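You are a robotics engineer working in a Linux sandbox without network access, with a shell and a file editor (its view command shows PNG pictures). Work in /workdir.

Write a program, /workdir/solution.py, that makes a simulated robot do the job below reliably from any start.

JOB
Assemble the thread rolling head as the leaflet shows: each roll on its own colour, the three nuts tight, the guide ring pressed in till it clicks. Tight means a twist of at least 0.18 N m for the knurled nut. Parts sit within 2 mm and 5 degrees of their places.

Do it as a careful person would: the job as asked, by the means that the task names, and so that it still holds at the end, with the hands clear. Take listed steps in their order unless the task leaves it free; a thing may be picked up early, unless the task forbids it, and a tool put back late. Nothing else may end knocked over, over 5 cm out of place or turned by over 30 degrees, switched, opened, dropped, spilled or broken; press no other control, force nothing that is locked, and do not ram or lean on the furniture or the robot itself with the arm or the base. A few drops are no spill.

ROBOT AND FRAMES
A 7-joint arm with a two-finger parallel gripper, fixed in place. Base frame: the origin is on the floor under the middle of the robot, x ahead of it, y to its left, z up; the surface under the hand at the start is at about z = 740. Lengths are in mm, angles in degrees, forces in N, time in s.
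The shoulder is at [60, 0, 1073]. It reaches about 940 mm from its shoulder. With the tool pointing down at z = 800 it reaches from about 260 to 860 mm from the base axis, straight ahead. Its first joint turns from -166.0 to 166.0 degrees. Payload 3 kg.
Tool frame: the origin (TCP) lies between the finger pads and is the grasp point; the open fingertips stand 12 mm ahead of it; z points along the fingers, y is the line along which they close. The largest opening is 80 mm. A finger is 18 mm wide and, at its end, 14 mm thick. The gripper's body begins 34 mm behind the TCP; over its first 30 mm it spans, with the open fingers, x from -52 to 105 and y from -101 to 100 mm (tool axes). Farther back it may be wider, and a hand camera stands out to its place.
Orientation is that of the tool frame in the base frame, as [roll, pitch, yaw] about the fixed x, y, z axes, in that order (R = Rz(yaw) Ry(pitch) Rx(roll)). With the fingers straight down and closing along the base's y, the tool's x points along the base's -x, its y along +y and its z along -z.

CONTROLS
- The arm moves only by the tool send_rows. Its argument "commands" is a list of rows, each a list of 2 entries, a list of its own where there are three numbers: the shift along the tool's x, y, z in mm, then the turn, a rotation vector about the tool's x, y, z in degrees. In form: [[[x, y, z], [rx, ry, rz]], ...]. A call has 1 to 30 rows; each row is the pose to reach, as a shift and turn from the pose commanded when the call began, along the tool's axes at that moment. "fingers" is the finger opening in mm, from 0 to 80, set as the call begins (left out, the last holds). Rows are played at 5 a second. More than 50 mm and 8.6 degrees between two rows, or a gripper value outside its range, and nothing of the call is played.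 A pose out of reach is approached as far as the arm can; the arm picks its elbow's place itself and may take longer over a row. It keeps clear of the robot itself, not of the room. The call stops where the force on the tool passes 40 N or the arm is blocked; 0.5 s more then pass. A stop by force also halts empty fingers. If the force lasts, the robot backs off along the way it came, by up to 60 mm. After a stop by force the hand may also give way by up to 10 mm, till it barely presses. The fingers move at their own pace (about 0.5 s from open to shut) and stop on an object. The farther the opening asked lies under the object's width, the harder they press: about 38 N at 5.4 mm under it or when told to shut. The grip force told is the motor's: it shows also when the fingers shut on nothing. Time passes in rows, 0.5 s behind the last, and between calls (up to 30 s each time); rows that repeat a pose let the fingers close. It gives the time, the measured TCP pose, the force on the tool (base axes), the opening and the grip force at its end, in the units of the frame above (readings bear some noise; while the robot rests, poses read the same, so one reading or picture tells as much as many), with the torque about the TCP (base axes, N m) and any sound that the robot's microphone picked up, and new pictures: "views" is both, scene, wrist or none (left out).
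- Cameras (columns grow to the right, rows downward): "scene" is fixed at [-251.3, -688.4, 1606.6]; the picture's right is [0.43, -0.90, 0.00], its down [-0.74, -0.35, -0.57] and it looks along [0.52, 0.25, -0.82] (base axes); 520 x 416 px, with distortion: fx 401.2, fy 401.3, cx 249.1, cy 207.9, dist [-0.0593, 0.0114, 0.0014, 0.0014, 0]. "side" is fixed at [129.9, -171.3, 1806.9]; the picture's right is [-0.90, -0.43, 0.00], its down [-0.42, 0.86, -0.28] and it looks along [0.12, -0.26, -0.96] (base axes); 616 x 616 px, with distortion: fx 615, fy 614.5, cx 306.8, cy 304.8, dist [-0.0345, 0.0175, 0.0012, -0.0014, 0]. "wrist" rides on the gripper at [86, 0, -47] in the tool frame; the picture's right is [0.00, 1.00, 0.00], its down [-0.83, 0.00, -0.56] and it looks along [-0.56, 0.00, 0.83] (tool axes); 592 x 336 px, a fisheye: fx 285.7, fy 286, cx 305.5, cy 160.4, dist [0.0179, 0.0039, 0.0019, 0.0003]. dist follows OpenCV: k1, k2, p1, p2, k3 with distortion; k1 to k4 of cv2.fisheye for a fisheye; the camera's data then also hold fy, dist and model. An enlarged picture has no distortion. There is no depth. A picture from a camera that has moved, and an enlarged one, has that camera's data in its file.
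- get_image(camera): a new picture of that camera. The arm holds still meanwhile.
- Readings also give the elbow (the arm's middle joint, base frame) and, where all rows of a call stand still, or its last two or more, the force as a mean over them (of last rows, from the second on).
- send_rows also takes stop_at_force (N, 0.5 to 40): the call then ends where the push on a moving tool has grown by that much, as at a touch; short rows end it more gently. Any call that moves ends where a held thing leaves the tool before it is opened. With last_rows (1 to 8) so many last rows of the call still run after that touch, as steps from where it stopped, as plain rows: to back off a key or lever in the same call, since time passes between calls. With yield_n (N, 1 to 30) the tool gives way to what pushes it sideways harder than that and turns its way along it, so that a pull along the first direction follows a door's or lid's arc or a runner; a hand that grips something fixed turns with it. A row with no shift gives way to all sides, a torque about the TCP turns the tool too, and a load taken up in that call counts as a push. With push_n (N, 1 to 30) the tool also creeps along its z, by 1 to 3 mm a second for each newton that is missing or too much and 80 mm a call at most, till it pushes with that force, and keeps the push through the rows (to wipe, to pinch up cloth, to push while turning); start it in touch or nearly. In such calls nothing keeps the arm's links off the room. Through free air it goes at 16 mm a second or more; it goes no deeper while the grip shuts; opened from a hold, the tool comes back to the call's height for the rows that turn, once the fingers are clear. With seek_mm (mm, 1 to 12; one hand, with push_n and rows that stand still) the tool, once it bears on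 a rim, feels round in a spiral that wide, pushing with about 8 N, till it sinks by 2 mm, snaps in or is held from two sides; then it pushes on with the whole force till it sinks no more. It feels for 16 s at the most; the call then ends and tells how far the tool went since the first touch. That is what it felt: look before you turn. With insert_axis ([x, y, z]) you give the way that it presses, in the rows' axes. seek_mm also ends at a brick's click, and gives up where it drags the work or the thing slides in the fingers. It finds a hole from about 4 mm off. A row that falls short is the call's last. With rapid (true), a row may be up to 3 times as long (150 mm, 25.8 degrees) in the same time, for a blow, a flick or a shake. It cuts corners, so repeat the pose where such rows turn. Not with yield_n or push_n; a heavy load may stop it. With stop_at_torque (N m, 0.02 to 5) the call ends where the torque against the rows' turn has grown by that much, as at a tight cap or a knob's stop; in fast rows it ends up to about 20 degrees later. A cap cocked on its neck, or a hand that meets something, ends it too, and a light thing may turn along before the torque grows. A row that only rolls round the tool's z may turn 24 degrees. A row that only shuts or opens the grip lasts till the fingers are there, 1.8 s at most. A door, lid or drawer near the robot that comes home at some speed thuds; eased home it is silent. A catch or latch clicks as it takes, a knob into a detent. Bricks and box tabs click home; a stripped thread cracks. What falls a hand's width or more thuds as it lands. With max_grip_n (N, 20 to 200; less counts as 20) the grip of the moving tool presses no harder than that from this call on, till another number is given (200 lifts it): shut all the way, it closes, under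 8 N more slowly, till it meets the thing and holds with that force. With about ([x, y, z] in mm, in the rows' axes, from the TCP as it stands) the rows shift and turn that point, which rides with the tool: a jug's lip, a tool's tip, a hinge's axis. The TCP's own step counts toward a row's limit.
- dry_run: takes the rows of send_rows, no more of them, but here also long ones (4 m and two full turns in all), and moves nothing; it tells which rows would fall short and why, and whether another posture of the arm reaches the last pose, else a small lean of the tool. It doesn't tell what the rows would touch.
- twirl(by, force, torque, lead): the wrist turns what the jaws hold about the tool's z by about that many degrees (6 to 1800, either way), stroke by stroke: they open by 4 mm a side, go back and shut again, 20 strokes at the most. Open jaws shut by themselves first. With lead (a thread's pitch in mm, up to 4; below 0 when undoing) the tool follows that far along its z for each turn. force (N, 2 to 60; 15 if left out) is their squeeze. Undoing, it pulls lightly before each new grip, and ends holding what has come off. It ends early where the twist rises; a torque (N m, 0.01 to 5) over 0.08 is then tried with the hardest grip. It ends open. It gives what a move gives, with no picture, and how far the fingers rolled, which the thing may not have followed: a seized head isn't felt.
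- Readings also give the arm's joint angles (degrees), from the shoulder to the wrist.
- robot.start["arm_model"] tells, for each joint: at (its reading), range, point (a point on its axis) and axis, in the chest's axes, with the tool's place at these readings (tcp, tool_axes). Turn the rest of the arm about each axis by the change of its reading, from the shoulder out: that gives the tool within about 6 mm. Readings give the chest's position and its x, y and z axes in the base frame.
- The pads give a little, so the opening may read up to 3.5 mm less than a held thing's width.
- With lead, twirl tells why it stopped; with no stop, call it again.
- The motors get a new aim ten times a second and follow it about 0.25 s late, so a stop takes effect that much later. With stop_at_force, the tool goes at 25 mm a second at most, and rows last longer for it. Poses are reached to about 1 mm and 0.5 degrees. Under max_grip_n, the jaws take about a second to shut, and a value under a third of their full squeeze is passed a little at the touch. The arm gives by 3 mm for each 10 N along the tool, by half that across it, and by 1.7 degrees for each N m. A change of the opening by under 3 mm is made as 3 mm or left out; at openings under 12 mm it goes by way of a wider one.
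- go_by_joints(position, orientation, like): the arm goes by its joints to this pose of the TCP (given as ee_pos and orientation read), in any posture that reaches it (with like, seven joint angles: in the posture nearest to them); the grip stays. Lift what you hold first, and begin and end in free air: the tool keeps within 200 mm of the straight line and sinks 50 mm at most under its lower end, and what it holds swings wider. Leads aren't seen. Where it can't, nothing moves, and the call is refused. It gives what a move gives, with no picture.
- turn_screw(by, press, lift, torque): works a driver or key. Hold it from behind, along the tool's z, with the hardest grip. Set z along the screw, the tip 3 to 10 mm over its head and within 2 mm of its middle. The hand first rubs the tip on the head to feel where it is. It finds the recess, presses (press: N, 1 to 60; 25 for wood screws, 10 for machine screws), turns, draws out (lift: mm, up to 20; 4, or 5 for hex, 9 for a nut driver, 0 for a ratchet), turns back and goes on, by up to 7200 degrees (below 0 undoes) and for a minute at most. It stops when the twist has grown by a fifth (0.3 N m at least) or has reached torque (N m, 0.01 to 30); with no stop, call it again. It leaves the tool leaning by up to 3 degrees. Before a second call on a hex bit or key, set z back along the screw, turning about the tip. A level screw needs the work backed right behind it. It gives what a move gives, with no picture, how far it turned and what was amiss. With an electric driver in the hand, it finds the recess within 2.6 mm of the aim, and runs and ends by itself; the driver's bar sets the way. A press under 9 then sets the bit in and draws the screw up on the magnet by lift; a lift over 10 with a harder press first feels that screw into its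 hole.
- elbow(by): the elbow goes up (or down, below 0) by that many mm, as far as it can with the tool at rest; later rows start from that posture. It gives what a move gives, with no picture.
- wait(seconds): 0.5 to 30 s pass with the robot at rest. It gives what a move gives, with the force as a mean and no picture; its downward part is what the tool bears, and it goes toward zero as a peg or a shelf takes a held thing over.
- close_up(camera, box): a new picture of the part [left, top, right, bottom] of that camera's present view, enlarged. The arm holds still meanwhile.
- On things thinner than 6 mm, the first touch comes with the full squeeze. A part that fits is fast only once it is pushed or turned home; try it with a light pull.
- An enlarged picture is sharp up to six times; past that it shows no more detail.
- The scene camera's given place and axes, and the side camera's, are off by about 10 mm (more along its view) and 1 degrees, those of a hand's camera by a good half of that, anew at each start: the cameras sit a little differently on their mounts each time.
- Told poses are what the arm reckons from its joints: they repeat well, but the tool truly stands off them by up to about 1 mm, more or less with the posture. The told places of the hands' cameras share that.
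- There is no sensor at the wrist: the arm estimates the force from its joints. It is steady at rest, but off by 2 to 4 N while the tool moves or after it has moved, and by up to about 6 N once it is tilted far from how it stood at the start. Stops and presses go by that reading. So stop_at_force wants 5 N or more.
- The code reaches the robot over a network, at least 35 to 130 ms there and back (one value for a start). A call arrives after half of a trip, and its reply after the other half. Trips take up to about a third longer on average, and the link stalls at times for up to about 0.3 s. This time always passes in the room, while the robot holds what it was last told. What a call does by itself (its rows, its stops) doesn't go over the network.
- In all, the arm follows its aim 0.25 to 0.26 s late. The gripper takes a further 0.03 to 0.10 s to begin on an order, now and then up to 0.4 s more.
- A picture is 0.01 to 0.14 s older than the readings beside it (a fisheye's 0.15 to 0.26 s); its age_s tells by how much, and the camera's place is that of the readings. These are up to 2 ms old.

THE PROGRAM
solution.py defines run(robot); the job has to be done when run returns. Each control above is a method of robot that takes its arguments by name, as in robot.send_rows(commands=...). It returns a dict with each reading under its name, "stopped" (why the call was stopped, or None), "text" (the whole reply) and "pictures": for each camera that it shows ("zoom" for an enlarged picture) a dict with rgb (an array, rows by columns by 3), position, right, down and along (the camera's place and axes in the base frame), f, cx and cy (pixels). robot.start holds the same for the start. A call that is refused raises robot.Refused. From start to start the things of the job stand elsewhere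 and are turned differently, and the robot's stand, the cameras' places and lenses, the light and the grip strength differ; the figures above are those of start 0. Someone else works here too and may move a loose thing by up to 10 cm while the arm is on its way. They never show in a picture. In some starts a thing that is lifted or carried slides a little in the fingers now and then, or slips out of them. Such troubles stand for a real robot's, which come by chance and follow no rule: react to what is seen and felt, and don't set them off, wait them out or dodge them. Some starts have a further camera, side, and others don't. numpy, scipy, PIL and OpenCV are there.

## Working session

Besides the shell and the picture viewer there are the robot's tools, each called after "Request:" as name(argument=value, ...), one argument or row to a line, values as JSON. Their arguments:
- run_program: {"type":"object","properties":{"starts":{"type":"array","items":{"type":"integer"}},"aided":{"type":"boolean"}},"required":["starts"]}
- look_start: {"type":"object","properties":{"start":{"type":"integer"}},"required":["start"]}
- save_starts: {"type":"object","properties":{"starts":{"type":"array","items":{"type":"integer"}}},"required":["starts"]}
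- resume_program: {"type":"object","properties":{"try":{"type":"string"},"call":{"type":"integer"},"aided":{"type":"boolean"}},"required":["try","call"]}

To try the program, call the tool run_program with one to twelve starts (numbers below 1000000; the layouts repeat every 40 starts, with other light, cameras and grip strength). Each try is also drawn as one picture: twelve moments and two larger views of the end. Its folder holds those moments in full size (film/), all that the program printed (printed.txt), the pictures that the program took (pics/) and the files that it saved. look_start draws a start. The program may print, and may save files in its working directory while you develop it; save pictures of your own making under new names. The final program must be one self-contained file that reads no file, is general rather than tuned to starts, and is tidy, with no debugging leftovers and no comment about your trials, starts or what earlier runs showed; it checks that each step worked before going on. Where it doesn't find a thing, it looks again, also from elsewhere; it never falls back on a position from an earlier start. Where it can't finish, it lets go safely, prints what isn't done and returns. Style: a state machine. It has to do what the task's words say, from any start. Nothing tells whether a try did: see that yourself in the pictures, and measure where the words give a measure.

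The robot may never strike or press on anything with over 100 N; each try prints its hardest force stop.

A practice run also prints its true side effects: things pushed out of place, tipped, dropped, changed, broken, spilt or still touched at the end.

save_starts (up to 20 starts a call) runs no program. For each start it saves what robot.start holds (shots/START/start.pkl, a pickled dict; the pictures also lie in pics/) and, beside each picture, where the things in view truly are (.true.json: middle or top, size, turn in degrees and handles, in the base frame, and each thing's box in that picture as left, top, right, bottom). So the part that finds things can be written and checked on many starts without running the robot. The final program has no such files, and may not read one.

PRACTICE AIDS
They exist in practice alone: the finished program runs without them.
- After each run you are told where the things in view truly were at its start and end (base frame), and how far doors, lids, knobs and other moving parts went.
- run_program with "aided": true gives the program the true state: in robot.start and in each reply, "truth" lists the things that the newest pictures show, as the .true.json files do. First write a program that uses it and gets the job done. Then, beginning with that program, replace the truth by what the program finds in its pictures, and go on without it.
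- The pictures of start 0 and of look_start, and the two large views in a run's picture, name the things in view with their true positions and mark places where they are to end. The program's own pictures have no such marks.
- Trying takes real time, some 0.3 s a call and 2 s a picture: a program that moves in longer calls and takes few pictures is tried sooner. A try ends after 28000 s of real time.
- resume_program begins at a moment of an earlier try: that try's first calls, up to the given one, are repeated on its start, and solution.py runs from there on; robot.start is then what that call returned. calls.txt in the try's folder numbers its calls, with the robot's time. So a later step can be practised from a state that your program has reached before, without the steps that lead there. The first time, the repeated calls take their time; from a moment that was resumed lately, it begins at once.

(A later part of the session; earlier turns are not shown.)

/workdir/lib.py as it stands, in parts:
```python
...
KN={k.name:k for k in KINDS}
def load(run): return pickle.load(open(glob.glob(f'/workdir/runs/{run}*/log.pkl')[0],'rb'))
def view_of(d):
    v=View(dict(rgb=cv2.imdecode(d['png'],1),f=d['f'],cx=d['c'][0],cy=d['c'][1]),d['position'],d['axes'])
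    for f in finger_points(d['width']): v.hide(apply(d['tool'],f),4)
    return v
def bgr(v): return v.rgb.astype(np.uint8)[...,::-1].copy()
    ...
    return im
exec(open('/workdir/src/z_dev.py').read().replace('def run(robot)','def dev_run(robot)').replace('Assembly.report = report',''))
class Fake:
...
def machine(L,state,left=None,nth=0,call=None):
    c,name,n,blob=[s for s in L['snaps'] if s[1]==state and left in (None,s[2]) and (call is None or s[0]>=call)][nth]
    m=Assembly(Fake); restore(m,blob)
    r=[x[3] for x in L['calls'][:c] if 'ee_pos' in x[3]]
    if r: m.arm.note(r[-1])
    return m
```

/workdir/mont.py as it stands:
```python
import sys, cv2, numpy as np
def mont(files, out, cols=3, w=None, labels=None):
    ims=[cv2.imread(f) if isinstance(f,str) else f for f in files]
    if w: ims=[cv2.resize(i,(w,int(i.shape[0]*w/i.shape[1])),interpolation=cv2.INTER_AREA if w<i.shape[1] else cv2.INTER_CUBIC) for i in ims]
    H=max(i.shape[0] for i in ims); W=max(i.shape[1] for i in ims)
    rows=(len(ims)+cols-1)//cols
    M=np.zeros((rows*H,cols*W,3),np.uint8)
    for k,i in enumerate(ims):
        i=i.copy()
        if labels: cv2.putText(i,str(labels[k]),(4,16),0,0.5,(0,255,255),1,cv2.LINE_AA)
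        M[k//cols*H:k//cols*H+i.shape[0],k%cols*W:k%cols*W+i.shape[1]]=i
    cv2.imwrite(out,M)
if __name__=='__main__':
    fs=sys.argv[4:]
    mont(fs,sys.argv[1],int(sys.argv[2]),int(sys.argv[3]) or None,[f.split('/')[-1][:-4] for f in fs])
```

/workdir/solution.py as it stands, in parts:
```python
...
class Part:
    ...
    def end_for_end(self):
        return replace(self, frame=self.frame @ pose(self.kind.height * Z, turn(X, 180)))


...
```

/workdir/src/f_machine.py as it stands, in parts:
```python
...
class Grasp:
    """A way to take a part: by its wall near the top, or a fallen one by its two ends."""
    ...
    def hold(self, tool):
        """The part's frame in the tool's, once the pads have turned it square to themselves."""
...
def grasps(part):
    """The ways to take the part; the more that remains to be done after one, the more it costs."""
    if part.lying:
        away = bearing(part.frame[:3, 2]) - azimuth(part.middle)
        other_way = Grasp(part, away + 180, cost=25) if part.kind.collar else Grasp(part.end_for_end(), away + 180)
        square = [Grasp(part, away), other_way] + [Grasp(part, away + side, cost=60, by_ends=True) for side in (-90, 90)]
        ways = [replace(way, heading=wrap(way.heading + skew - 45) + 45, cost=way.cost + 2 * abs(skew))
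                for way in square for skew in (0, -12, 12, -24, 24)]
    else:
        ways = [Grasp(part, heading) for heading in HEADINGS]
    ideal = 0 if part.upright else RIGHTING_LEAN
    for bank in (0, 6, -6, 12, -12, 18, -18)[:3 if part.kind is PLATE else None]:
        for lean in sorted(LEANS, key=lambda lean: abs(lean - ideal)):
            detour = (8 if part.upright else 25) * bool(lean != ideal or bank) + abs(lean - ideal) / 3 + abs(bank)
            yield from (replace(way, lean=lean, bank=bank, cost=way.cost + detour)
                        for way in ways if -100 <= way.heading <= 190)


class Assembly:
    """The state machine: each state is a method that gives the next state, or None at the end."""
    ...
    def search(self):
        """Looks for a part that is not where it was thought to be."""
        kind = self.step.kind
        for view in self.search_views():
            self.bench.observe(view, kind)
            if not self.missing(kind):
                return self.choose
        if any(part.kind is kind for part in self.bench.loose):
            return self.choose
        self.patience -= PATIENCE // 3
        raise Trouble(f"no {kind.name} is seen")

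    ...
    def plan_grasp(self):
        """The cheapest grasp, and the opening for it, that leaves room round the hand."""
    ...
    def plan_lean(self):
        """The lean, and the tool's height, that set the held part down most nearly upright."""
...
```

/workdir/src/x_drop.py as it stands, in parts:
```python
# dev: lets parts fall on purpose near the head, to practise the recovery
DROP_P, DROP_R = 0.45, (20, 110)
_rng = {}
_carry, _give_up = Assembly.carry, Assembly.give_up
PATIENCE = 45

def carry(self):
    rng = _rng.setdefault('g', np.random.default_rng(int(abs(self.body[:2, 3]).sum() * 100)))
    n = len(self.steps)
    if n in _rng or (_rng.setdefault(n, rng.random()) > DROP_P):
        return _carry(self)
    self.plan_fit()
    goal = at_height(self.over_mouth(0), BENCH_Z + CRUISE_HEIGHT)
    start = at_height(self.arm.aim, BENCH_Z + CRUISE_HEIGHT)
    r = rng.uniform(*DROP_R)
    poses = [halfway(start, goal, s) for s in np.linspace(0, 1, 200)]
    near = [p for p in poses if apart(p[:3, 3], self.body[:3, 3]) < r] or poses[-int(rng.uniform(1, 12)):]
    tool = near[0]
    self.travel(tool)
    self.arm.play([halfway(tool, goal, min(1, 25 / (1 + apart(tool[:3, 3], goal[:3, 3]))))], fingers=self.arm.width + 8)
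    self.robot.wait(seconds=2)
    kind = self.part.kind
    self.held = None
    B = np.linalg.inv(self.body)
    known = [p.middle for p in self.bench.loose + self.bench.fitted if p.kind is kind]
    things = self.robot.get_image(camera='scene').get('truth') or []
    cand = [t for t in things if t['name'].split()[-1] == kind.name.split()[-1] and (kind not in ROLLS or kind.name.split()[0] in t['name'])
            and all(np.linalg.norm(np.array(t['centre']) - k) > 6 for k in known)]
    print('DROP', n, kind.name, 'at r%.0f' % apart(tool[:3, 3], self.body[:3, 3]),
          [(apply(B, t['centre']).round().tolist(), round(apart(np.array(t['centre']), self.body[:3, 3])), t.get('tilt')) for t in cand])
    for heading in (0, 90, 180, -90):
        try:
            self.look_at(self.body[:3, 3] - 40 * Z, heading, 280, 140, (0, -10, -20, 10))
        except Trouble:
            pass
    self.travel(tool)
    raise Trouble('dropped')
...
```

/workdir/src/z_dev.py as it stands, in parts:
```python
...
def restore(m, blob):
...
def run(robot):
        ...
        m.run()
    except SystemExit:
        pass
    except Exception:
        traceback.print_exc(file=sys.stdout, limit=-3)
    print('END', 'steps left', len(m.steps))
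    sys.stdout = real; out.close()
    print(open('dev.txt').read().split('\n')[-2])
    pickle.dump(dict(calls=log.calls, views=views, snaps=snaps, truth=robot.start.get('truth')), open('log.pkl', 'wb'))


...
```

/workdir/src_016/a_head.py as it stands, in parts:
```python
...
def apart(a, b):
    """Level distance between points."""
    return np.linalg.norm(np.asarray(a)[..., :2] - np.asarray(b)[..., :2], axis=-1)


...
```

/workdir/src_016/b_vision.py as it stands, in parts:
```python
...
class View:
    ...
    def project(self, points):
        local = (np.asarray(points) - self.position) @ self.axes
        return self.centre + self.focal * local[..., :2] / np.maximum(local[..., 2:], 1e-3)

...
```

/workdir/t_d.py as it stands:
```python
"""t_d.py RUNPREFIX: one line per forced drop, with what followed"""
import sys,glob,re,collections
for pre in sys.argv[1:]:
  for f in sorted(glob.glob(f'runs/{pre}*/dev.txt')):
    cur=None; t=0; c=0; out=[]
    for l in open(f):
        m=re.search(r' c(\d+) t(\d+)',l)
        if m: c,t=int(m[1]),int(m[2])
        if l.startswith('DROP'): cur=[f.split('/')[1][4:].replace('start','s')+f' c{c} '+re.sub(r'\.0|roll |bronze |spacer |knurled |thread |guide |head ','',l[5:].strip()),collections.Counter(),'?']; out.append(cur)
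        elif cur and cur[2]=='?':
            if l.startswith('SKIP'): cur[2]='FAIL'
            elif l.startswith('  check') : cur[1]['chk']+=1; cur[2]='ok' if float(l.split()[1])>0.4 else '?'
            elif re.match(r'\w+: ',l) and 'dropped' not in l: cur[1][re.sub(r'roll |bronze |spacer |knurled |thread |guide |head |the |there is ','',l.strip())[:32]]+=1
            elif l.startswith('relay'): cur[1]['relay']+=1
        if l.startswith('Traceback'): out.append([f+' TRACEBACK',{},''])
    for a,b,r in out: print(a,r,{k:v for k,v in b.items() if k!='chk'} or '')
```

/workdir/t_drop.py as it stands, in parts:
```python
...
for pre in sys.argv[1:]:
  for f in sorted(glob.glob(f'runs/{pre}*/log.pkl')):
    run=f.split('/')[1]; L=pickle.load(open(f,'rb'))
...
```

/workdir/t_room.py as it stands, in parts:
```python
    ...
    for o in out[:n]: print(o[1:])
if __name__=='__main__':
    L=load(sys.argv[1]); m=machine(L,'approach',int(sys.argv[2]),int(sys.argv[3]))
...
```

View /workdir/v/a.png

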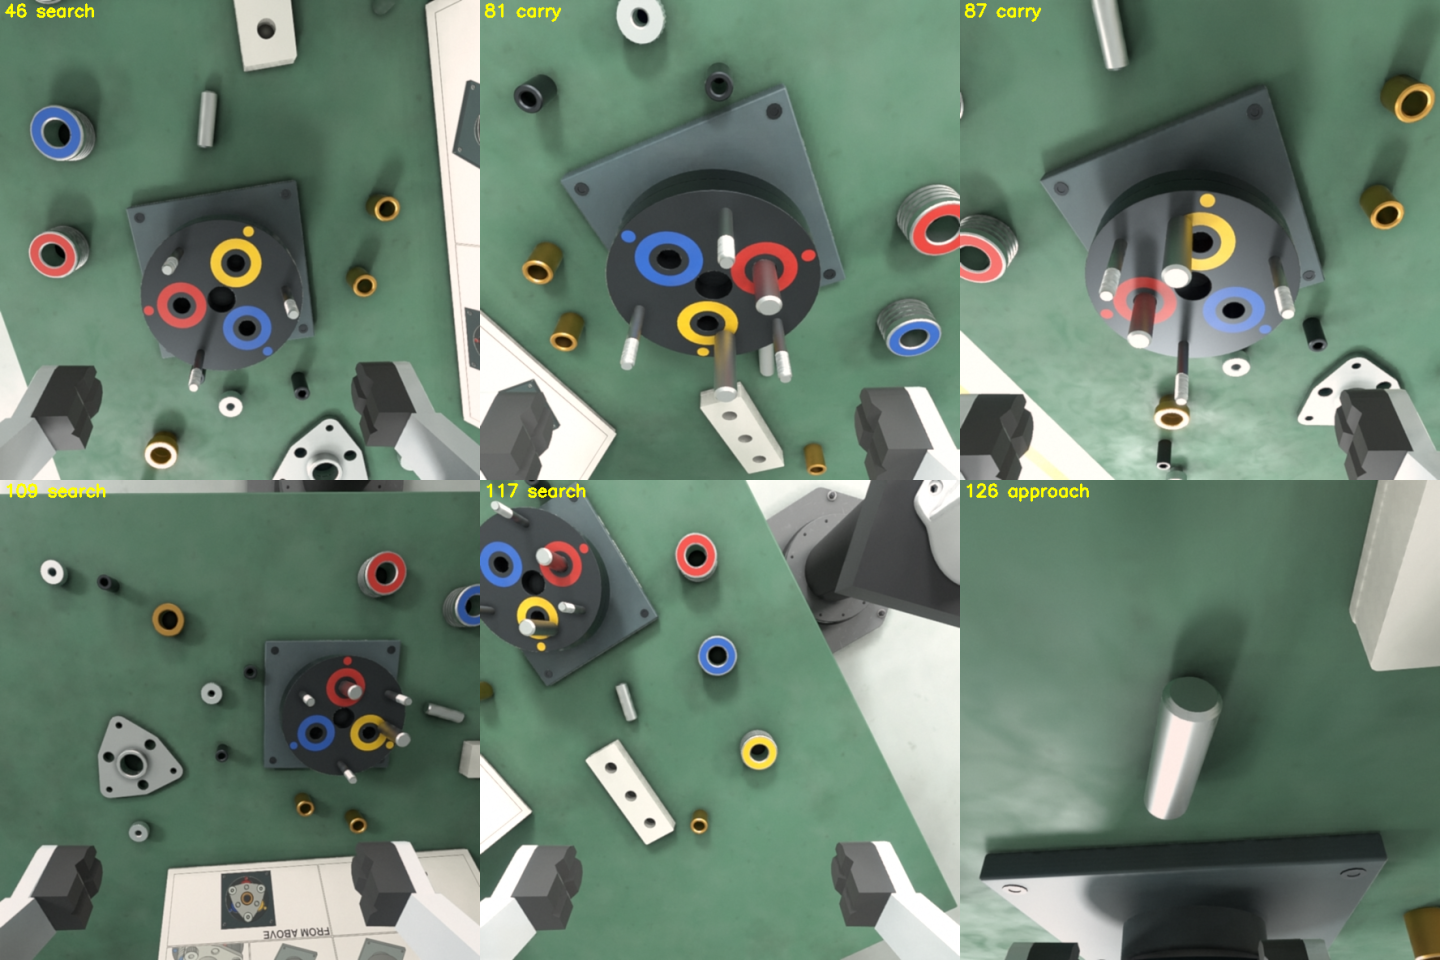

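```bash
cd /workdir && python3 - <<'E'
p='src/f_machine.py'; s=open(p).read()
a="""Grasp(part, away + 180, cost=25) if part.kind.collar else Grasp(part.end_for_end(), away + 180)
        square = [Grasp(part, away), other_way] + [Grasp(part, away + side, cost=60, by_ends=True) for side in (-90, 90)]"""
b="""Grasp(part, away, cost=25) if part.kind.collar else Grasp(part.end_for_end(), away)
        square = [Grasp(part, away + 180), other_way] + [Grasp(part, away + side, cost=60, by_ends=True) for side in (-90, 90)]"""
assert a in s; open(p,'w').write(s.replace(a,b))
p='src/x_drop.py'; s=open(p).read()
s=s.replace("""    if n in _rng or (_rng.setdefault(n, rng.random()) > DROP_P):
        return _carry(self)
""","""    group = _rng.setdefault('group', GROUPS[int(rng.integers(len(GROUPS)))])
    if n in _rng or n not in group:
        return _carry(self)
    _rng[n] = 1
""")
s=s.replace("DROP_P, DROP_R = 0.45, (20, 110)","DROP_R = (20, 100)\nGROUPS = [range(12, 18), range(9, 15), range(6, 12), range(1, 9), range(1, 6), range(1, 5)]\nSTOP_AT = lambda name, m: 'group' in _rng and len(m.steps) < _rng['group'][0]")
s=s.replace("PATIENCE = 45","PATIENCE = 40")
s=s.replace("""    print('DROP', n,""","""    _rng.setdefault('log', []).append((len(self.robot.calls), kind.name, cand))
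    print('DROP', n,""")
open(p,'w').write(s)
p='src/z_dev.py'; s=open(p).read()
s=s.replace("truth=robot.start.get('truth'))","truth=robot.start.get('truth'), drops=globals().get('_rng', {}).get('log'))")
open(p,'w').write(s)
E
python3 build.py z_dev x_drop; python3 - <<'E'
from lib import *
L=load('018'); m=machine(L,'approach',16,-2)
g,o=m.plan_grasp(); print(round(g.heading),g.lean,g.bank,g.by_ends,g.cost,o); m.opening=o; m.held=g.hold(g.tool); print(m.plan_lean())
E
python3 -c "
import ast;ast.parse(open('/workdir/solution.py').read())"
```

```text
-1 22 0 False 0.0 29.84707662678288
(-68, np.float64(37.49999999999993))
```

Request:
run_program(
  starts=[41,42,43,44,45,46,47,48,49,50,57,59],
  aided=true,
)

```text
start 41: the program ran to its end; ended at 1072 s after 511 calls; force stops 0; side effects: head roll blue on the floor; picture: runs/019_start41/film.png
truly, at the start (base frame, mm): roll spindle middle [557.0, 522.0, 763.0], turned -33.0 degrees; bronze bush middle [272.0, 430.0, 753.0], turned 153.0 degrees; red thread roll middle [264.0, 511.0, 753.0], turned 117.0 degrees; spacer sleeve middle [604.0, 200.0, 753.0], turned 10.0 degrees; roll spindle middle [410.0, 738.0, 763.0], turned 42.0 degrees; bronze bush middle [224.0, 612.0, 753.0], turned 77.0 degrees; yellow thread roll middle [132.0, 591.0, 753.0], turned -23.0 degrees; spacer sleeve middle [489.0, 134.0, 753.0], turned -167.0 degrees; roll spindle middle [188.0, 647.0, 763.0], turned -161.0 degrees; bronze bush middle [334.0, 709.0, 753.0], turned -70.0 degrees; blue thread roll middle [195.0, 405.0, 753.0], turned -89.0 degrees; spacer sleeve middle [597.0, 305.0, 753.0], turned -40.0 degrees; head plate middle [340.0, 236.0, 748.0], turned 79.0 degrees; knurled nut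 middle [656.0, 54.0, 748.0], turned 94.0 degrees; knurled nut middle [690.0, 159.0, 748.0], turned -152.0 degrees; knurled nut middle [627.0, 360.0, 748.0], turned -110.0 degrees
truly, at the end (base frame, mm): 
END steps left 5

start 42: the program ran to its end; ended at 969 s after 461 calls; force stops 0; side effects: none; picture: runs/019_start42/film.png
truly, at the start (base frame, mm): roll spindle middle [306.0, 178.0, 763.0], turned 92.0 degrees; bronze bush middle [568.0, 156.0, 753.0], turned -17.0 degrees; red thread roll middle [469.0, 453.0, 753.0], turned 73.0 degrees; spacer sleeve middle [335.0, 249.0, 753.0], turned 162.0 degrees; roll spindle middle [323.0, 379.0, 763.0], turned 163.0 degrees; bronze bush middle [255.0, 433.0, 753.0], turned -30.0 degrees; yellow thread roll middle [192.0, 411.0, 753.0], turned -23.0 degrees; spacer sleeve middle [808.0, 236.0, 753.0], turned -97.0 degrees; roll spindle middle [201.0, 557.0, 763.0], turned -126.0 degrees; bronze bush middle [224.0, 635.0, 753.0], turned -21.0 degrees; blue thread roll middle [287.0, 324.0, 753.0], turned 125.0 degrees; spacer sleeve middle [716.0, 103.0, 753.0], turned -41.0 degrees; head plate middle [748.0, -34.0, 748.0], turned -27.0 degrees; knurled nut middle [725.0, 297.0, 748.0], turned -12.0 degrees; knurled nut middle [587.0, -28.0, 748.0], turned 69.0 degrees; knurled nut middle [615.0, 94.0, 748.0], turned 39.0 degrees
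truly, at the end (base frame, mm): roll spindle middle [520.0, 281.0, 820.0], turned 109.0 degrees; bronze bush middle [465.0, 266.0, 823.0], turned -51.0 degrees; red thread roll middle [464.0, 265.0, 823.0], turned -141.0 degrees; spacer sleeve middle [335.0, 249.0, 753.0], turned 162.0 degrees; roll spindle middle [464.0, 266.0, 820.0], turned 124.0 degrees; bronze bush middle [269.0, 390.0, 753.0], turned 85.0 degrees; yellow thread roll middle [428.0, 557.0, 753.0], turned 47.0 degrees; spacer sleeve middle [808.0, 236.0, 753.0], turned -97.0 degrees; roll spindle middle [479.0, 322.0, 819.0], turned -169.0 degrees; bronze bush middle [520.0, 281.0, 823.0], turned -64.0 degrees; blue thread roll middle [490.0, 293.0, 831.0], turned 151.0 degrees; spacer sleeve middle [716.0, 103.0, 753.0], turned -41.0 degrees; head plate middle [748.0, -34.0, 748.0], turned -27.0 degrees; knurled nut middle [725.0, 297.0, 748.0], turned -12.0 degrees; knurled nut middle [587.0, -28.0, 748.0], turned 69.0 degrees; knurled nut middle [615.0, 94.0, 748.0], turned 39.0 degrees
END steps left 8

start 43: the program ran to its end; ended at 1156 s after 566 calls; force stops 0; side effects: none; picture: runs/019_start43/film.png
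truly, at the start (base frame, mm): roll spindle middle [283.0, 224.0, 763.0], turned 81.0 degrees; bronze bush middle [266.0, 309.0, 753.0], turned -68.0 degrees; red thread roll middle [490.0, 442.0, 753.0], turned 154.0 degrees; spacer sleeve middle [481.0, 38.0, 753.0], turned 131.0 degrees; roll spindle middle [409.0, 380.0, 763.0], turned 137.0 degrees; bronze bush middle [206.0, 433.0, 753.0], turned -55.0 degrees; yellow thread roll middle [136.0, 491.0, 753.0], turned -81.0 degrees; spacer sleeve middle [547.0, 163.0, 753.0], turned 110.0 degrees; roll spindle middle [300.0, 409.0, 763.0], turned 72.0 degrees; bronze bush middle [240.0, 405.0, 753.0], turned -142.0 degrees; blue thread roll middle [597.0, 349.0, 753.0], turned 117.0 degrees; spacer sleeve middle [574.0, 219.0, 753.0], turned 115.0 degrees; head plate middle [611.0, 95.0, 748.0], turned -47.0 degrees; knurled nut middle [754.0, 152.0, 748.0], turned 55.0 degrees; knurled nut middle [738.0, -84.0, 748.0], turned 128.0 degrees; knurled nut middle [868.0, 118.0, 748.0], turned 106.0 degrees
truly, at the end (base frame, mm): roll spindle middle [520.0, 281.0, 819.0], turned 46.0 degrees; bronze bush middle [465.0, 267.0, 823.0], turned -39.0 degrees; red thread roll middle [465.0, 267.0, 823.0], turned -171.0 degrees; spacer sleeve middle [437.0, 304.0, 823.0], turned 90.0 degrees; roll spindle middle [465.0, 267.0, 819.0], turned -148.0 degrees; bronze bush middle [480.0, 322.0, 823.0], turned -104.0 degrees; yellow thread roll middle [480.0, 322.0, 823.0], turned -101.0 degrees; spacer sleeve middle [525.0, 327.0, 823.0], turned 35.0 degrees; roll spindle middle [479.0, 322.0, 819.0], turned 46.0 degrees; bronze bush middle [520.0, 282.0, 823.0], turned 168.0 degrees; blue thread roll middle [520.0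, 282.0, 823.0], turned 111.0 degrees; spacer sleeve middle [501.0, 239.0, 823.0], turned 58.0 degrees; head plate middle [494.0, 297.0, 845.0], turned -45.0 degrees; knurled nut middle [525.0, 327.0, 852.0], turned -11.0 degrees; knurled nut middle [561.0, 259.0, 760.0], turned 161.0 degrees; knurled nut middle [501.0, 240.0, 852.0], turned 81.0 degrees
END steps left 0

start 44: the program ran to its end; ended at 1032 s after 512 calls; force stops 0; side effects: head guide on the floor; picture: runs/019_start44/film.png
truly, at the start (base frame, mm): roll spindle middle [375.0, 380.0, 763.0], turned -99.0 degrees; bronze bush middle [261.0, 416.0, 753.0], turned 176.0 degrees; red thread roll middle [383.0, 216.0, 753.0], turned -178.0 degrees; spacer sleeve middle [608.0, 30.0, 753.0], turned 163.0 degrees; roll spindle middle [239.0, 520.0, 763.0], turned 67.0 degrees; bronze bush middle [339.0, 520.0, 753.0], turned 58.0 degrees; yellow thread roll middle [459.0, 308.0, 753.0], turned 167.0 degrees; spacer sleeve middle [798.0, 218.0, 753.0], turned -74.0 degrees; roll spindle middle [722.0, 120.0, 763.0], turned -53.0 degrees; bronze bush middle [530.0, 374.0, 753.0], turned -69.0 degrees; blue thread roll middle [319.0, 342.0, 753.0], turned -122.0 degrees; spacer sleeve middle [798.0, 276.0, 753.0], turned -151.0 degrees; head plate middle [930.0, 153.0, 748.0], turned -114.0 degrees; knurled nut middle [591.0, 106.0, 748.0], turned -69.0 degrees; knurled nut middle [798.0, 73.0, 748.0], turned -81.0 degrees; knurled nut middle [737.0, 194.0, 748.0], turned 29.0 degrees
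truly, at the end (base frame, mm): roll spindle middle [626.0, 246.0, 819.0], turned -124.0 degrees; bronze bush middle [586.0, 286.0, 823.0], turned 136.0 degrees; red thread roll middle [572.0, 231.0, 823.0], turned 137.0 degrees; spacer sleeve middle [544.0, 268.0, 823.0], turned -57.0 degrees; roll spindle middle [586.0, 286.0, 820.0], turned 23.0 degrees; bronze bush middle [626.0, 246.0, 823.0], turned 24.0 degrees; yellow thread roll middle [585.0, 286.0, 823.0], turned -108.0 degrees; spacer sleeve middle [631.0, 291.0, 823.0], turned -63.0 degrees; roll spindle middle [571.0, 231.0, 820.0], turned -30.0 degrees; bronze bush middle [571.0, 231.0, 823.0], turned 92.0 degrees; blue thread roll middle [627.0, 246.0, 823.0], turned -152.0 degrees; spacer sleeve middle [608.0, 204.0, 823.0], turned -86.0 degrees; head plate middle [586.0, 257.0, 845.0], turned 75.0 degrees; knurled nut middle [602.0, 167.0, 760.0], turned -66.0 degrees; knurled nut middle [671.0, 316.0, 753.0], turned 52.0 degrees; knurled nut middle [607.0, 204.0, 852.0], turned -57.0 degrees
END steps left 1

start 45: the program ran to its end; ended at 1322 s after 633 calls; force stops 0; side effects: none; picture: runs/019_start45/film.png
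truly, at the start (base frame, mm): roll spindle middle [377.0, 430.0, 763.0], turned 107.0 degrees; bronze bush middle [559.0, 2.0, 753.0], turned -178.0 degrees; red thread roll middle [150.0, 395.0, 753.0], turned -86.0 degrees; spacer sleeve middle [678.0, 283.0, 753.0], turned 130.0 degrees; roll spindle middle [479.0, 354.0, 763.0], turned 66.0 degrees; bronze bush middle [548.0, 413.0, 753.0], turned 13.0 degrees; yellow thread roll middle [357.0, 227.0, 753.0], turned 135.0 degrees; spacer sleeve middle [788.0, 22.0, 753.0], turned -97.0 degrees; roll spindle middle [424.0, 251.0, 763.0], turned -125.0 degrees; bronze bush middle [337.0, 572.0, 753.0], turned 86.0 degrees; blue thread roll middle [599.0, 345.0, 753.0], turned -16.0 degrees; spacer sleeve middle [720.0, -194.0, 753.0], turned 37.0 degrees; head plate middle [715.0, 164.0, 748.0], turned -136.0 degrees; knurled nut middle [652.0, 24.0, 748.0], turned 51.0 degrees; knurled nut middle [803.0, -82.0, 748.0], turned 132.0 degrees; knurled nut middle [662.0, -109.0, 748.0], turned 8.0 degrees
truly, at the end (base frame, mm): roll spindle middle [550.0, 251.0, 819.0], turned 82.0 degrees; bronze bush middle [535.0, 196.0, 823.0], turned 147.0 degrees; red thread roll middle [535.0, 196.0, 823.0], turned -177.0 degrees; spacer sleeve middle [572.0, 169.0, 823.0], turned -151.0 degrees; roll spindle middle [590.0, 211.0, 820.0], turned 26.0 degrees; bronze bush middle [591.0, 211.0, 823.0], turned 1.0 degrees; yellow thread roll middle [550.0, 251.0, 823.0], turned 145.0 degrees; spacer sleeve middle [596.0, 256.0, 823.0], turned -73.0 degrees; roll spindle middle [535.0, 196.0, 819.0], turned -106.0 degrees; bronze bush middle [550.0, 252.0, 823.0], turned 45.0 degrees; blue thread roll middle [591.0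, 211.0, 823.0], turned 174.0 degrees; spacer sleeve middle [509.0, 233.0, 823.0], turned 17.0 degrees; head plate middle [795.0, 127.0, 748.0], turned -161.0 degrees; knurled nut middle [595.0, 256.0, 855.0], turned -114.0 degrees; knurled nut middle [670.0, 197.0, 751.0], turned -146.0 degrees; knurled nut middle [572.0, 169.0, 852.0], turned 37.0 degrees
END steps left 1

start 46: the program ran to its end; ended at 1600 s after 723 calls; force stops 1, the hardest at 40 N; side effects: head guide on the floor; picture: runs/019_start46/film.png
truly, at the start (base frame, mm): roll spindle middle [453.0, -67.0, 763.0], turned -137.0 degrees; bronze bush middle [538.0, 193.0, 753.0], turned -102.0 degrees; red thread roll middle [301.0, -164.0, 753.0], turned 5.0 degrees; spacer sleeve middle [413.0, -421.0, 753.0], turned -79.0 degrees; roll spindle middle [477.0, 118.0, 763.0], turned -123.0 degrees; bronze bush middle [624.0, -25.0, 753.0], turned 0.0 degrees; yellow thread roll middle [308.0, -53.0, 753.0], turned 6.0 degrees; spacer sleeve middle [318.0, -498.0, 753.0], turned 149.0 degrees; roll spindle middle [539.0, -61.0, 763.0], turned 3.0 degrees; bronze bush middle [364.0, -92.0, 753.0], turned -140.0 degrees; blue thread roll middle [630.0, -230.0, 753.0], turned 75.0 degrees; spacer sleeve middle [642.0, -523.0, 753.0], turned 128.0 degrees; head plate middle [593.0, -414.0, 748.0], turned -99.0 degrees; knurled nut middle [401.0, -359.0, 748.0], turned -37.0 degrees; knurled nut middle [728.0, -521.0, 748.0], turned -68.0 degrees; knurled nut middle [493.0, -330.0, 748.0], turned 109.0 degrees
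truly, at the end (base frame, mm): roll spindle middle [467.0, -190.0, 819.0], turned -72.0 degrees; bronze bush middle [517.0, -161.0, 823.0], turned -147.0 degrees; red thread roll middle [467.0, -190.0, 823.0], turned -33.0 degrees; spacer sleeve middle [475.0, -235.0, 823.0], turned 12.0 degrees; roll spindle middle [517.0, -161.0, 819.0], turned -158.0 degrees; bronze bush middle [517.0, -219.0, 823.0], turned -5.0 degrees; yellow thread roll middle [517.0, -161.0, 823.0], turned 28.0 degrees; spacer sleeve middle [552.0, -190.0, 823.0], turned -165.0 degrees; roll spindle middle [517.0, -218.0, 819.0], turned 93.0 degrees; bronze bush middle [467.0, -190.0, 823.0], turned 155.0 degrees; blue thread roll middle [517.0, -218.0, 823.0], turned -55.0 degrees; spacer sleeve middle [474.0, -144.0, 823.0], turned 89.0 degrees; head plate middle [565.0, -300.0, 749.0], turned 79.0 degrees; knurled nut middle [474.0, -235.0, 852.0], turned -23.0 degrees; knurled nut middle [568.0, -271.0, 767.0], turned 175.0 degrees; knurled nut middle [492.0, -330.0, 748.0], turned 108.0 degrees
END steps left 1

start 47: the program ran to its end; ended at 864 s after 403 calls; force stops 0; side effects: none; picture: runs/019_start47/film.png
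truly, at the start (base frame, mm): roll spindle middle [429.0, 526.0, 763.0], turned -178.0 degrees; bronze bush middle [292.0, 389.0, 753.0], turned -177.0 degrees; red thread roll middle [396.0, 363.0, 753.0], turned -35.0 degrees; spacer sleeve middle [415.0, 189.0, 753.0], turned 129.0 degrees; roll spindle middle [364.0, 217.0, 763.0], turned 8.0 degrees; bronze bush middle [486.0, 483.0, 753.0], turned 161.0 degrees; yellow thread roll middle [327.0, 585.0, 753.0], turned 157.0 degrees; spacer sleeve middle [611.0, 336.0, 753.0], turned -67.0 degrees; roll spindle middle [474.0, 412.0, 763.0], turned -138.0 degrees; bronze bush middle [348.0, 273.0, 753.0], turned -140.0 degrees; blue thread roll middle [179.0, 448.0, 753.0], turned -11.0 degrees; spacer sleeve middle [571.0, -43.0, 753.0], turned 48.0 degrees; head plate middle [488.0, 88.0, 748.0], turned 24.0 degrees; knurled nut middle [806.0, 22.0, 748.0], turned 108.0 degrees; knurled nut middle [690.0, -84.0, 748.0], turned -118.0 degrees; knurled nut middle [704.0, 64.0, 748.0], turned -58.0 degrees
truly, at the end (base frame, mm): roll spindle middle [515.0, 286.0, 819.0], turned 169.0 degrees; bronze bush middle [305.0, 633.0, 751.0], turned 24.0 degrees; red thread roll middle [500.0, 231.0, 823.0], turned -53.0 degrees; spacer sleeve middle [415.0, 189.0, 753.0], turned 129.0 degrees; roll spindle middle [500.0, 231.0, 819.0], turned -3.0 degrees; bronze bush middle [500.0, 231.0, 823.0], turned -163.0 degrees; yellow thread roll middle [413.0, 453.0, 771.0], turned 158.0 degrees; spacer sleeve middle [611.0, 336.0, 753.0], turned -67.0 degrees; roll spindle middle [555.0, 246.0, 819.0], turned 122.0 degrees; bronze bush middle [425.0, 252.0, 765.0], turned -108.0 degrees; blue thread roll middle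 [555.0, 246.0, 823.0], turned -88.0 degrees; spacer sleeve middle [571.0, -43.0, 753.0], turned 48.0 degrees; head plate middle [488.0, 88.0, 748.0], turned 24.0 degrees; knurled nut middle [806.0, 22.0, 748.0], turned 108.0 degrees; knurled nut middle [690.0, -84.0, 748.0], turned -118.0 degrees; knurled nut middle [704.0, 64.0, 748.0], turned -58.0 degrees
END steps left 8

start 48: the program ran to its end; ended at 684 s after 335 calls; force stops 0; side effects: head roll yellow on the floor; picture: runs/019_start48/film.png
truly, at the start (base frame, mm): roll spindle middle [567.0, 493.0, 763.0], turned 158.0 degrees; bronze bush middle [421.0, 437.0, 753.0], turned -112.0 degrees; red thread roll middle [359.0, 561.0, 753.0], turned 42.0 degrees; spacer sleeve middle [502.0, 486.0, 753.0], turned 140.0 degrees; roll spindle middle [614.0, 470.0, 763.0], turned -119.0 degrees; bronze bush middle [341.0, 366.0, 753.0], turned 33.0 degrees; yellow thread roll middle [490.0, 308.0, 753.0], turned 49.0 degrees; spacer sleeve middle [823.0, 182.0, 753.0], turned 69.0 degrees; roll spindle middle [265.0, 597.0, 763.0], turned -13.0 degrees; bronze bush middle [425.0, 286.0, 753.0], turned 122.0 degrees; blue thread roll middle [635.0, 190.0, 753.0], turned -49.0 degrees; spacer sleeve middle [815.0, -44.0, 753.0], turned 31.0 degrees; head plate middle [823.0, 306.0, 748.0], turned -132.0 degrees; knurled nut middle [756.0, 62.0, 748.0], turned -152.0 degrees; knurled nut middle [555.0, 253.0, 748.0], turned -172.0 degrees; knurled nut middle [699.0, 249.0, 748.0], turned -86.0 degrees
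truly, at the end (base frame, mm): roll spindle middle [661.0, 352.0, 820.0], turned -125.0 degrees; bronze bush middle [661.0, 353.0, 823.0], turned -138.0 degrees; red thread roll middle [606.0, 338.0, 823.0], turned 52.0 degrees; spacer sleeve middle [342.0, 559.0, 748.0], turned 55.0 degrees; roll spindle middle [606.0, 337.0, 820.0], turned -159.0 degrees; bronze bush middle [621.0, 392.0, 823.0], turned 3.0 degrees; yellow thread roll middle [-835.0, 1657.0, 13.0], turned -84.0 degrees; spacer sleeve middle [699.0, 190.0, 748.0], turned 148.0 degrees; roll spindle middle [621.0, 392.0, 819.0], turned -47.0 degrees; bronze bush middle [606.0, 338.0, 823.0], turned 172.0 degrees; blue thread roll middle [661.0, 327.0, 832.0], turned -24.0 degrees; spacer sleeve middle [815.0, -44.0, 753.0], turned 31.0 degrees; head plate middle [823.0, 306.0, 748.0], turned -132.0 degrees; knurled nut middle [756.0, 62.0, 748.0], turned -152.0 degrees; knurled nut middle [555.0, 253.0, 748.0], turned -172.0 degrees; knurled nut middle [699.0, 249.0, 748.0], turned -86.0 degrees
END steps left 5

start 49: the program ran to its end; ended at 1311 s after 663 calls; force stops 0; side effects: none; picture: runs/019_start49/film.png
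truly, at the start (base frame, mm): roll spindle middle [282.0, 706.0, 763.0], turned -81.0 degrees; bronze bush middle [468.0, 598.0, 753.0], turned 120.0 degrees; red thread roll middle [197.0, 412.0, 753.0], turned 39.0 degrees; spacer sleeve middle [427.0, 625.0, 753.0], turned -81.0 degrees; roll spindle middle [368.0, 644.0, 763.0], turned -76.0 degrees; bronze bush middle [9.0, 766.0, 753.0], turned -69.0 degrees; yellow thread roll middle [-14.0, 663.0, 753.0], turned 79.0 degrees; spacer sleeve middle [535.0, 144.0, 753.0], turned -89.0 degrees; roll spindle middle [279.0, 769.0, 763.0], turned -155.0 degrees; bronze bush middle [87.0, 488.0, 753.0], turned -118.0 degrees; blue thread roll middle [140.0, 564.0, 753.0], turned 154.0 degrees; spacer sleeve middle [379.0, 306.0, 753.0], turned 15.0 degrees; head plate middle [468.0, 397.0, 748.0], turned -52.0 degrees; knurled nut middle [289.0, 357.0, 748.0], turned 70.0 degrees; knurled nut middle [363.0, 428.0, 748.0], turned -162.0 degrees; knurled nut middle [400.0, 169.0, 748.0], turned -166.0 degrees
truly, at the end (base frame, mm): roll spindle middle [343.0, 529.0, 819.0], turned -61.0 degrees; bronze bush middle [288.0, 514.0, 823.0], turned 160.0 degrees; red thread roll middle [288.0, 515.0, 823.0], turned 29.0 degrees; spacer sleeve middle [324.0, 488.0, 823.0], turned -56.0 degrees; roll spindle middle [288.0, 514.0, 819.0], turned 165.0 degrees; bronze bush middle [303.0, 569.0, 823.0], turned -139.0 degrees; yellow thread roll middle [303.0, 570.0, 823.0], turned -142.0 degrees; spacer sleeve middle [261.0, 551.0, 823.0], turned 41.0 degrees; roll spindle middle [303.0, 569.0, 819.0], turned 179.0 degrees; bronze bush middle [343.0, 529.0, 823.0], turned -123.0 degrees; blue thread roll middle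 [343.0, 529.0, 823.0], turned 79.0 degrees; spacer sleeve middle [348.0, 574.0, 823.0], turned -4.0 degrees; head plate middle [317.0, 544.0, 845.0], turned -45.0 degrees; knurled nut middle [325.0, 487.0, 852.0], turned 51.0 degrees; knurled nut middle [84.0, 159.0, 59.0], turned 48.0 degrees; knurled nut middle [348.0, 574.0, 852.0], turned 71.0 degrees
END steps left 1

start 50: the program ran to its end; ended at 1351 s after 640 calls; force stops 1, the hardest at 40 N; side effects: none; picture: runs/019_start50/film.png
truly, at the start (base frame, mm): roll spindle middle [482.0, 114.0, 763.0], turned 121.0 degrees; bronze bush middle [620.0, 239.0, 753.0], turned 25.0 degrees; red thread roll middle [495.0, 20.0, 753.0], turned 76.0 degrees; spacer sleeve middle [447.0, -292.0, 753.0], turned 47.0 degrees; roll spindle middle [681.0, 73.0, 763.0], turned -83.0 degrees; bronze bush middle [434.0, 12.0, 753.0], turned -19.0 degrees; yellow thread roll middle [364.0, 150.0, 753.0], turned -54.0 degrees; spacer sleeve middle [672.0, -544.0, 753.0], turned 62.0 degrees; roll spindle middle [681.0, -248.0, 763.0], turned -116.0 degrees; bronze bush middle [626.0, -75.0, 753.0], turned -37.0 degrees; blue thread roll middle [391.0, -164.0, 753.0], turned 83.0 degrees; spacer sleeve middle [504.0, -371.0, 753.0], turned 104.0 degrees; head plate middle [650.0, -431.0, 748.0], turned -7.0 degrees; knurled nut middle [368.0, -282.0, 748.0], turned -23.0 degrees; knurled nut middle [415.0, -438.0, 748.0], turned 154.0 degrees; knurled nut middle [358.0, -445.0, 748.0], turned -85.0 degrees
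truly, at the end (base frame, mm): roll spindle middle [567.0, -161.0, 819.0], turned 124.0 degrees; bronze bush middle [576.0, -139.0, 823.0], turned -11.0 degrees; red thread roll middle [516.0, -191.0, 823.0], turned 15.0 degrees; spacer sleeve middle [447.0, -292.0, 753.0], turned 47.0 degrees; roll spindle middle [567.0, -218.0, 819.0], turned -113.0 degrees; bronze bush middle [517.0, -190.0, 823.0], turned -105.0 degrees; yellow thread roll middle [574.0, -185.0, 832.0], turned -21.0 degrees; spacer sleeve middle [672.0, -544.0, 753.0], turned 62.0 degrees; roll spindle middle [517.0, -190.0, 820.0], turned 114.0 degrees; bronze bush middle [691.0, -29.0, 753.0], turned -45.0 degrees; blue thread roll middle [566.0, -220.0, 823.0], turned 87.0 degrees; spacer sleeve middle [504.0, -371.0, 753.0], turned 104.0 degrees; head plate middle [650.0, -431.0, 748.0], turned -7.0 degrees; knurled nut middle [368.0, -282.0, 748.0], turned -23.0 degrees; knurled nut middle [415.0, -438.0, 748.0], turned 154.0 degrees; knurled nut middle [358.0, -445.0, 748.0], turned -85.0 degrees
END steps left 8

start 57: the program ran to its end; ended at 1598 s after 790 calls; force stops 0; side effects: none; picture: runs/019_start57/film.png
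truly, at the start (base frame, mm): roll spindle middle [493.0, -170.0, 763.0], turned 93.0 degrees; bronze bush middle [357.0, -212.0, 753.0], turned -101.0 degrees; red thread roll middle [408.0, -43.0, 753.0], turned -7.0 degrees; spacer sleeve middle [204.0, -237.0, 753.0], turned -66.0 degrees; roll spindle middle [423.0, -379.0, 763.0], turned -44.0 degrees; bronze bush middle [357.0, -299.0, 753.0], turned -44.0 degrees; yellow thread roll middle [274.0, -189.0, 753.0], turned -89.0 degrees; spacer sleeve middle [-87.0, -600.0, 753.0], turned 63.0 degrees; roll spindle middle [241.0, -269.0, 763.0], turned 166.0 degrees; bronze bush middle [329.0, -259.0, 753.0], turned -163.0 degrees; blue thread roll middle [130.0, -437.0, 753.0], turned -87.0 degrees; spacer sleeve middle [138.0, -275.0, 753.0], turned 135.0 degrees; head plate middle [166.0, -615.0, 748.0], turned 56.0 degrees; knurled nut middle [181.0, -302.0, 748.0], turned -108.0 degrees; knurled nut middle [121.0, -738.0, 748.0], turned 83.0 degrees; knurled nut middle [-9.0, -615.0, 748.0], turned 49.0 degrees
truly, at the end (base frame, mm): roll spindle middle [322.0, -409.0, 820.0], turned 59.0 degrees; bronze bush middle [321.0, -409.0, 823.0], turned -131.0 degrees; red thread roll middle [266.0, -394.0, 823.0], turned -26.0 degrees; spacer sleeve middle [240.0, -431.0, 823.0], turned -31.0 degrees; roll spindle middle [267.0, -394.0, 820.0], turned 40.0 degrees; bronze bush middle [266.0, -394.0, 823.0], turned -98.0 degrees; yellow thread roll middle [321.0, -409.0, 823.0], turned -97.0 degrees; spacer sleeve middle [303.0, -368.0, 823.0], turned -138.0 degrees; roll spindle middle [281.0, -449.0, 819.0], turned 156.0 degrees; bronze bush middle [281.0, -449.0, 823.0], turned -143.0 degrees;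 blue thread roll middle [281.0, -449.0, 823.0], turned -102.0 degrees; spacer sleeve middle [327.0, -455.0, 823.0], turned 125.0 degrees; head plate middle [282.0, -420.0, 845.0], turned 105.0 degrees; knurled nut middle [-103.0, -150.0, 54.0], turned 16.0 degrees; knurled nut middle [327.0, -454.0, 852.0], turned -131.0 degrees; knurled nut middle [240.0, -431.0, 852.0], turned 62.0 degrees
END steps left 1

start 59: the program ran to its end; ended at 1370 s after 663 calls; force stops 0; side effects: head sleeve0 on the floor; picture: runs/019_start59/film.png
truly, at the start (base frame, mm): roll spindle middle [316.0, 302.0, 763.0], turned -57.0 degrees; bronze bush middle [549.0, 439.0, 753.0], turned 172.0 degrees; red thread roll middle [503.0, 486.0, 753.0], turned -131.0 degrees; spacer sleeve middle [271.0, 298.0, 753.0], turned 41.0 degrees; roll spindle middle [468.0, 533.0, 763.0], turned 167.0 degrees; bronze bush middle [179.0, 340.0, 753.0], turned -174.0 degrees; yellow thread roll middle [319.0, 429.0, 753.0], turned 129.0 degrees; spacer sleeve middle [517.0, 151.0, 753.0], turned -153.0 degrees; roll spindle middle [251.0, 510.0, 763.0], turned -164.0 degrees; bronze bush middle [381.0, 591.0, 753.0], turned 40.0 degrees; blue thread roll middle [248.0, 363.0, 753.0], turned -51.0 degrees; spacer sleeve middle [484.0, 35.0, 753.0], turned -31.0 degrees; head plate middle [633.0, 181.0, 748.0], turned 142.0 degrees; knurled nut middle [623.0, -36.0, 748.0], turned -161.0 degrees; knurled nut middle [436.0, 68.0, 748.0], turned 52.0 degrees; knurled nut middle [766.0, 208.0, 748.0], turned -36.0 degrees
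truly, at the end (base frame, mm): roll spindle middle [429.0, 302.0, 819.0], turned -47.0 degrees; bronze bush middle [429.0, 301.0, 823.0], turned -175.0 degrees; red thread roll middle [450.0, 324.0, 831.0], turned -116.0 degrees; spacer sleeve middle [893.0, -21.0, 8.0], turned -92.0 degrees; roll spindle middle [485.0, 317.0, 820.0], turned 157.0 degrees; bronze bush middle [484.0, 317.0, 823.0], turned 145.0 degrees; yellow thread roll middle [484.0, 632.0, 762.0], turned 35.0 degrees; spacer sleeve middle [466.0, 275.0, 823.0], turned -157.0 degrees; roll spindle middle [444.0, 358.0, 820.0], turned 170.0 degrees; bronze bush middle [444.0, 358.0, 823.0], turned -7.0 degrees; blue thread roll middle [403.0, 331.0, 823.0], turned -75.0 degrees; spacer sleeve middle [488.0, 279.0, 823.0], turned -50.0 degrees; head plate middle [633.0, 181.0, 748.0], turned 142.0 degrees; knurled nut middle [623.0, -36.0, 748.0], turned -161.0 degrees; knurled nut middle [436.0, 68.0, 748.0], turned 52.0 degrees; knurled nut middle [766.0, 208.0, 748.0], turned -36.0 degrees
END steps left 5
```

```bash
cd /workdir; python3 t_d.py 019 | sed -e 's/approach: //g; s/search: //g; s/ is not where i/ moved/g' | cut -c1-175
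```

```text
s41 c116 11 red at r34 [([34, -12, 33], 36, 48)] FAIL {'check: red is not in its place': 1, 'no red is seen': 1, 'arm did not get there (o': 2}
s41 c189 10 blue at r78 [([361, -152, -797], 392, 180)] FAIL {'no blue is seen': 1, 'arm did not get there (o': 2}
s41 c329 7 sleeve at r65 [([12, 63, 13], 64, 0)] ok {'sleeve movedt': 1, 'relay': 1}
s42 c70 14 bush at r75 [([51, 101, -56], 113, 0)] ok {'relay': 1}
s42 c120 13 bush at r31 [([198, -69, -58], 209, 90)] ok 
s42 c193 12 bush at r76 [([22, -128, -58], 130, 90)] FAIL {'relay': 1}
s42 c233 11 red at r71 [([-23, -103, -56], 106, 0)] ok {'relay': 1}
s42 c282 10 blue at r31 [([-5, -3, 22], 6, 78)] FAIL {'no blue is seen': 1, 'arm did not get there (o': 2}
s42 c352 9 yellow at r45 [([-147, -231, -56], 274, 0)] FAIL {'check: yellow is not in its plac': 1, 'yellow movedt': 1, 'no yellow is seen': 1, 'arm did not get there (o': 1}
s43 c215 4 nut at r56 [([-125, 263, -59], 292, 56)] ok {'check: nut is not in its place': 1, 'relay': 1}
s43 c334 3 nut at r84 [([-125, 263, -59], 292, 56), ([-29, 74, -50], 79, 0)] ok {'relay': 1}
s43 c499 1 ring at r87 [] ok {'relay': 1}
s44 c204 4 nut at r99 [([58, 67, -51], 88, 0)] ok 
s44 c334 3 nut at r52 [([58, 67, -51], 88, 0), ([-97, 12, -58], 98, 90)] FAIL {'check: nut is not in its place': 1, 'no nut is seen': 1, 'arm did not get there (o': 2}
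s44 c441 1 ring at r75 [] ? {'no ring is seen': 1, 'arm did not get there (o': 2}
s45 c198 5 plate at r78 [([-103, 232, -63], 254, 180)] FAIL {'plate movedt ': 3, 'grip: fingers met something': 1}
s45 c284 4 nut at r57 [([114, 493, -58], 505, 90)] ok {'check: nut is not in its place': 1}
s45 c400 3 nut at r77 [([-63, 94, -60], 114, 57)] FAIL {'nut movedt wa': 1, 'relay': 2, 'tighten: nut does not get tight': 1}
s45 c569 1 ring at r47 [] ? {'press: ring is not in plate': 3}
s46 c214 5 plate at r55 [([-60, 113, -61], 128, 178)] FAIL {'plate movedt ': 3, 'grip: fingers met something': 1}
s46 c313 4 nut at r55 [([26, 46, 50], 53, 0)] ok 
s46 c420 3 nut at r76 [([-67, 81, -43], 106, 178)] FAIL {'no room to take nut': 2, 'grip: fingers met something': 1}
s46 c616 1 ring at r53 [] ? {'no ring is seen': 2}
s47 c121 13 bush at r74 [([13, -170, -36], 171, 62), ([71, -68, -45], 98, 0)] FAIL {'no bush is seen': 1, 'arm did not get there (o': 2}
s47 c229 11 red at r73 [([-23, -416, -57], 417, 180)] ok 
s47 c282 10 blue at r92 [([18, -288, -57], 289, 0)] ok 
s47 c322 9 yellow at r45 [([-62, -218, -39], 227, 0)] FAIL {'check: yellow is not in its plac': 4, 'no room to take yellow': 3}
s48 c98 11 red at r98 [([36, -283, -57], 285, 180)] ok 
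s48 c136 10 blue at r34 [([8, 43, 23], 43, 90)] FAIL {'check: blue is not in its place': 1, 'no blue is seen': 1, 'arm did not get there (o': 2}
s48 c205 9 yellow at r64 [([111, -1952, -797], 1955, 0)] FAIL {'no yellow is seen': 1, 'arm did not get there (o': 2}
s49 c214 4 nut at r55 [([123, 206, -61], 240, 180)] ok {'check: nut is not in its place': 1}
s49 c320 3 nut at r75 [([-2, 186, -61], 186, 180)] ok {'relay': 1}
s49 c445 2 nut at r84 [([427, 108, -750], 440, 90)] FAIL {'no room to take nut': 3, 'no nut is seen': 1}
s49 c571 1 ring at r43 [] ? {'no ring is seen': 2}
s50 c84 13 bush at r56 [([-26, -51, 14], 57, 0)] FAIL {'relay': 4, 'relay: arm did not get there (st': 1}
s50 c366 12 bush at r92 [([-26, -51, 14], 57, 0), ([-8, 383, -58], 384, 90)] FAIL {'relay': 2, 'relay: arm did not get there (st': 1, 'insert: bush does not go in': 1}
s50 c437 11 red at r87 [([87, -166, -56], 188, 0)] ok {'carry: arm did not get there (st': 1}
s50 c486 10 blue at r86 [([138, 4, -56], 138, 180)] ok 
s50 c526 9 yellow at r33 [([-24, -6, 23], 25, 90)] FAIL {'check: yellow is not in its plac': 1, 'no yellow is seen': 2}
s57 c235 4 nut at r75 [([467, 87, -756], 475, 0)] ok 
s57 c371 3 nut at r55 [([467, 87, -756], 475, 0), ([-113, 325, -62], 344, 180)] ok {'check: nut is not in its place': 1, 'relay': 1}
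s57 c672 1 ring at r69 [] ? {'no ring is seen': 2}
s59 c96 11 red at r25 [([4, -1, 21], 4, 102)] FAIL {'no red is seen': 2}
s59 c193 10 blue at r86 [([30, -40, 13], 50, 0)] FAIL {'no blue is seen': 2}
s59 c296 9 yellow at r45 [([-239, -195, -48], 308, 90)] FAIL {'check: yellow is not in its plac': 1, 'no yellow is seen': 2}
s59 c404 8 sleeve at r98 [([-67, 556, -802], 560, 90)] ok 
s59 c481 7 sleeve at r55 [([-67, 556, -802], 560, 90), ([8, 58, 13], 58, 0)] FAIL {'no sleeve is seen': 2}
```

```bash
cd /workdir && cat > drops.py <<'E'
from lib import *
def cases(pre='019'):
    for f in sorted(glob.glob(f'runs/{pre}*/log.pkl')):
        run=f.split('/')[1]; L=pickle.load(open(f,'rb'))
        for c,name,cand in L['drops'] or []:
            vs=[d for d in L['views'] if c<d['call']<c+20 and d['state']=='carry']
            snap=[s for s in L['snaps'] if s[0]<=c][-1]
            yield run,c,KN[name],cand,vs,snap,L
def mach(snap):
    m=Assembly(Fake); restore(m,snap[3]); return m
if __name__=='__main__':
    out=[]
    for run,c,kind,cand,vs,snap,L in cases():
        m=mach(snap)
        out.append((run,c,kind.name,cand,vs,snap))
    pickle.dump(out,open('v/drops019.pkl','wb'))
    print(len(out),[len(o[4]) for o in out]); print(out[0][3]); v=view_of(out[0][4][0]); print(v.rgb.shape,v.focal)
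    ims=[]
    for run,c,name,cand,vs,snap in out:
        m=mach(snap)
        near=[t for t in cand if apart(np.array(t['centre']),m.body[:3,3])<115]
        if near and len(ims)<18:
            p=np.array(near[-1]['centre']); v=min((view_of(d) for d in vs),key=lambda v:apart(v.position,p)); q=v.project(p)
            M=np.array([[1,0,125-q[0]],[0,1,125-q[1]]]); im=cv2.warpAffine(bgr(v),M,(250,250)); cv2.putText(im,f'{run[-2:]} {c} {near[-1]["tilt"]}',(3,14),0,0.5,(0,255,255),1); ims.append(im)
    while len(ims)%6: ims.append(ims[0]*0)
    cv2.imwrite('v/a.png',np.vstack([np.hstack(ims[i:i+6]) for i in range(0,len(ims),6)]))
E
python3 drops.py
```

```text
47 [4, 4, 4, 4, 4, 4, 4, 4, 4, 4, 4, 4, 4, 4, 4, 4, 4, 4, 4, 4, 4, 4, 4, 4, 4, 4, 4, 4, 4, 4, 4, 4, 4, 4, 4, 4, 4, 4, 4, 4, 4, 4, 4, 4, 4, 4, 4]
[{'name': 'red thread roll', 'centre': [420.0, 381.0, 843.0], 'size': [45.0, 45.0, 26.0], 'yaw': 106.0, 'tilt': 48, 'foot_top_z': [812.0, 873.0]}]
(592, 592, 3) 510.6
```

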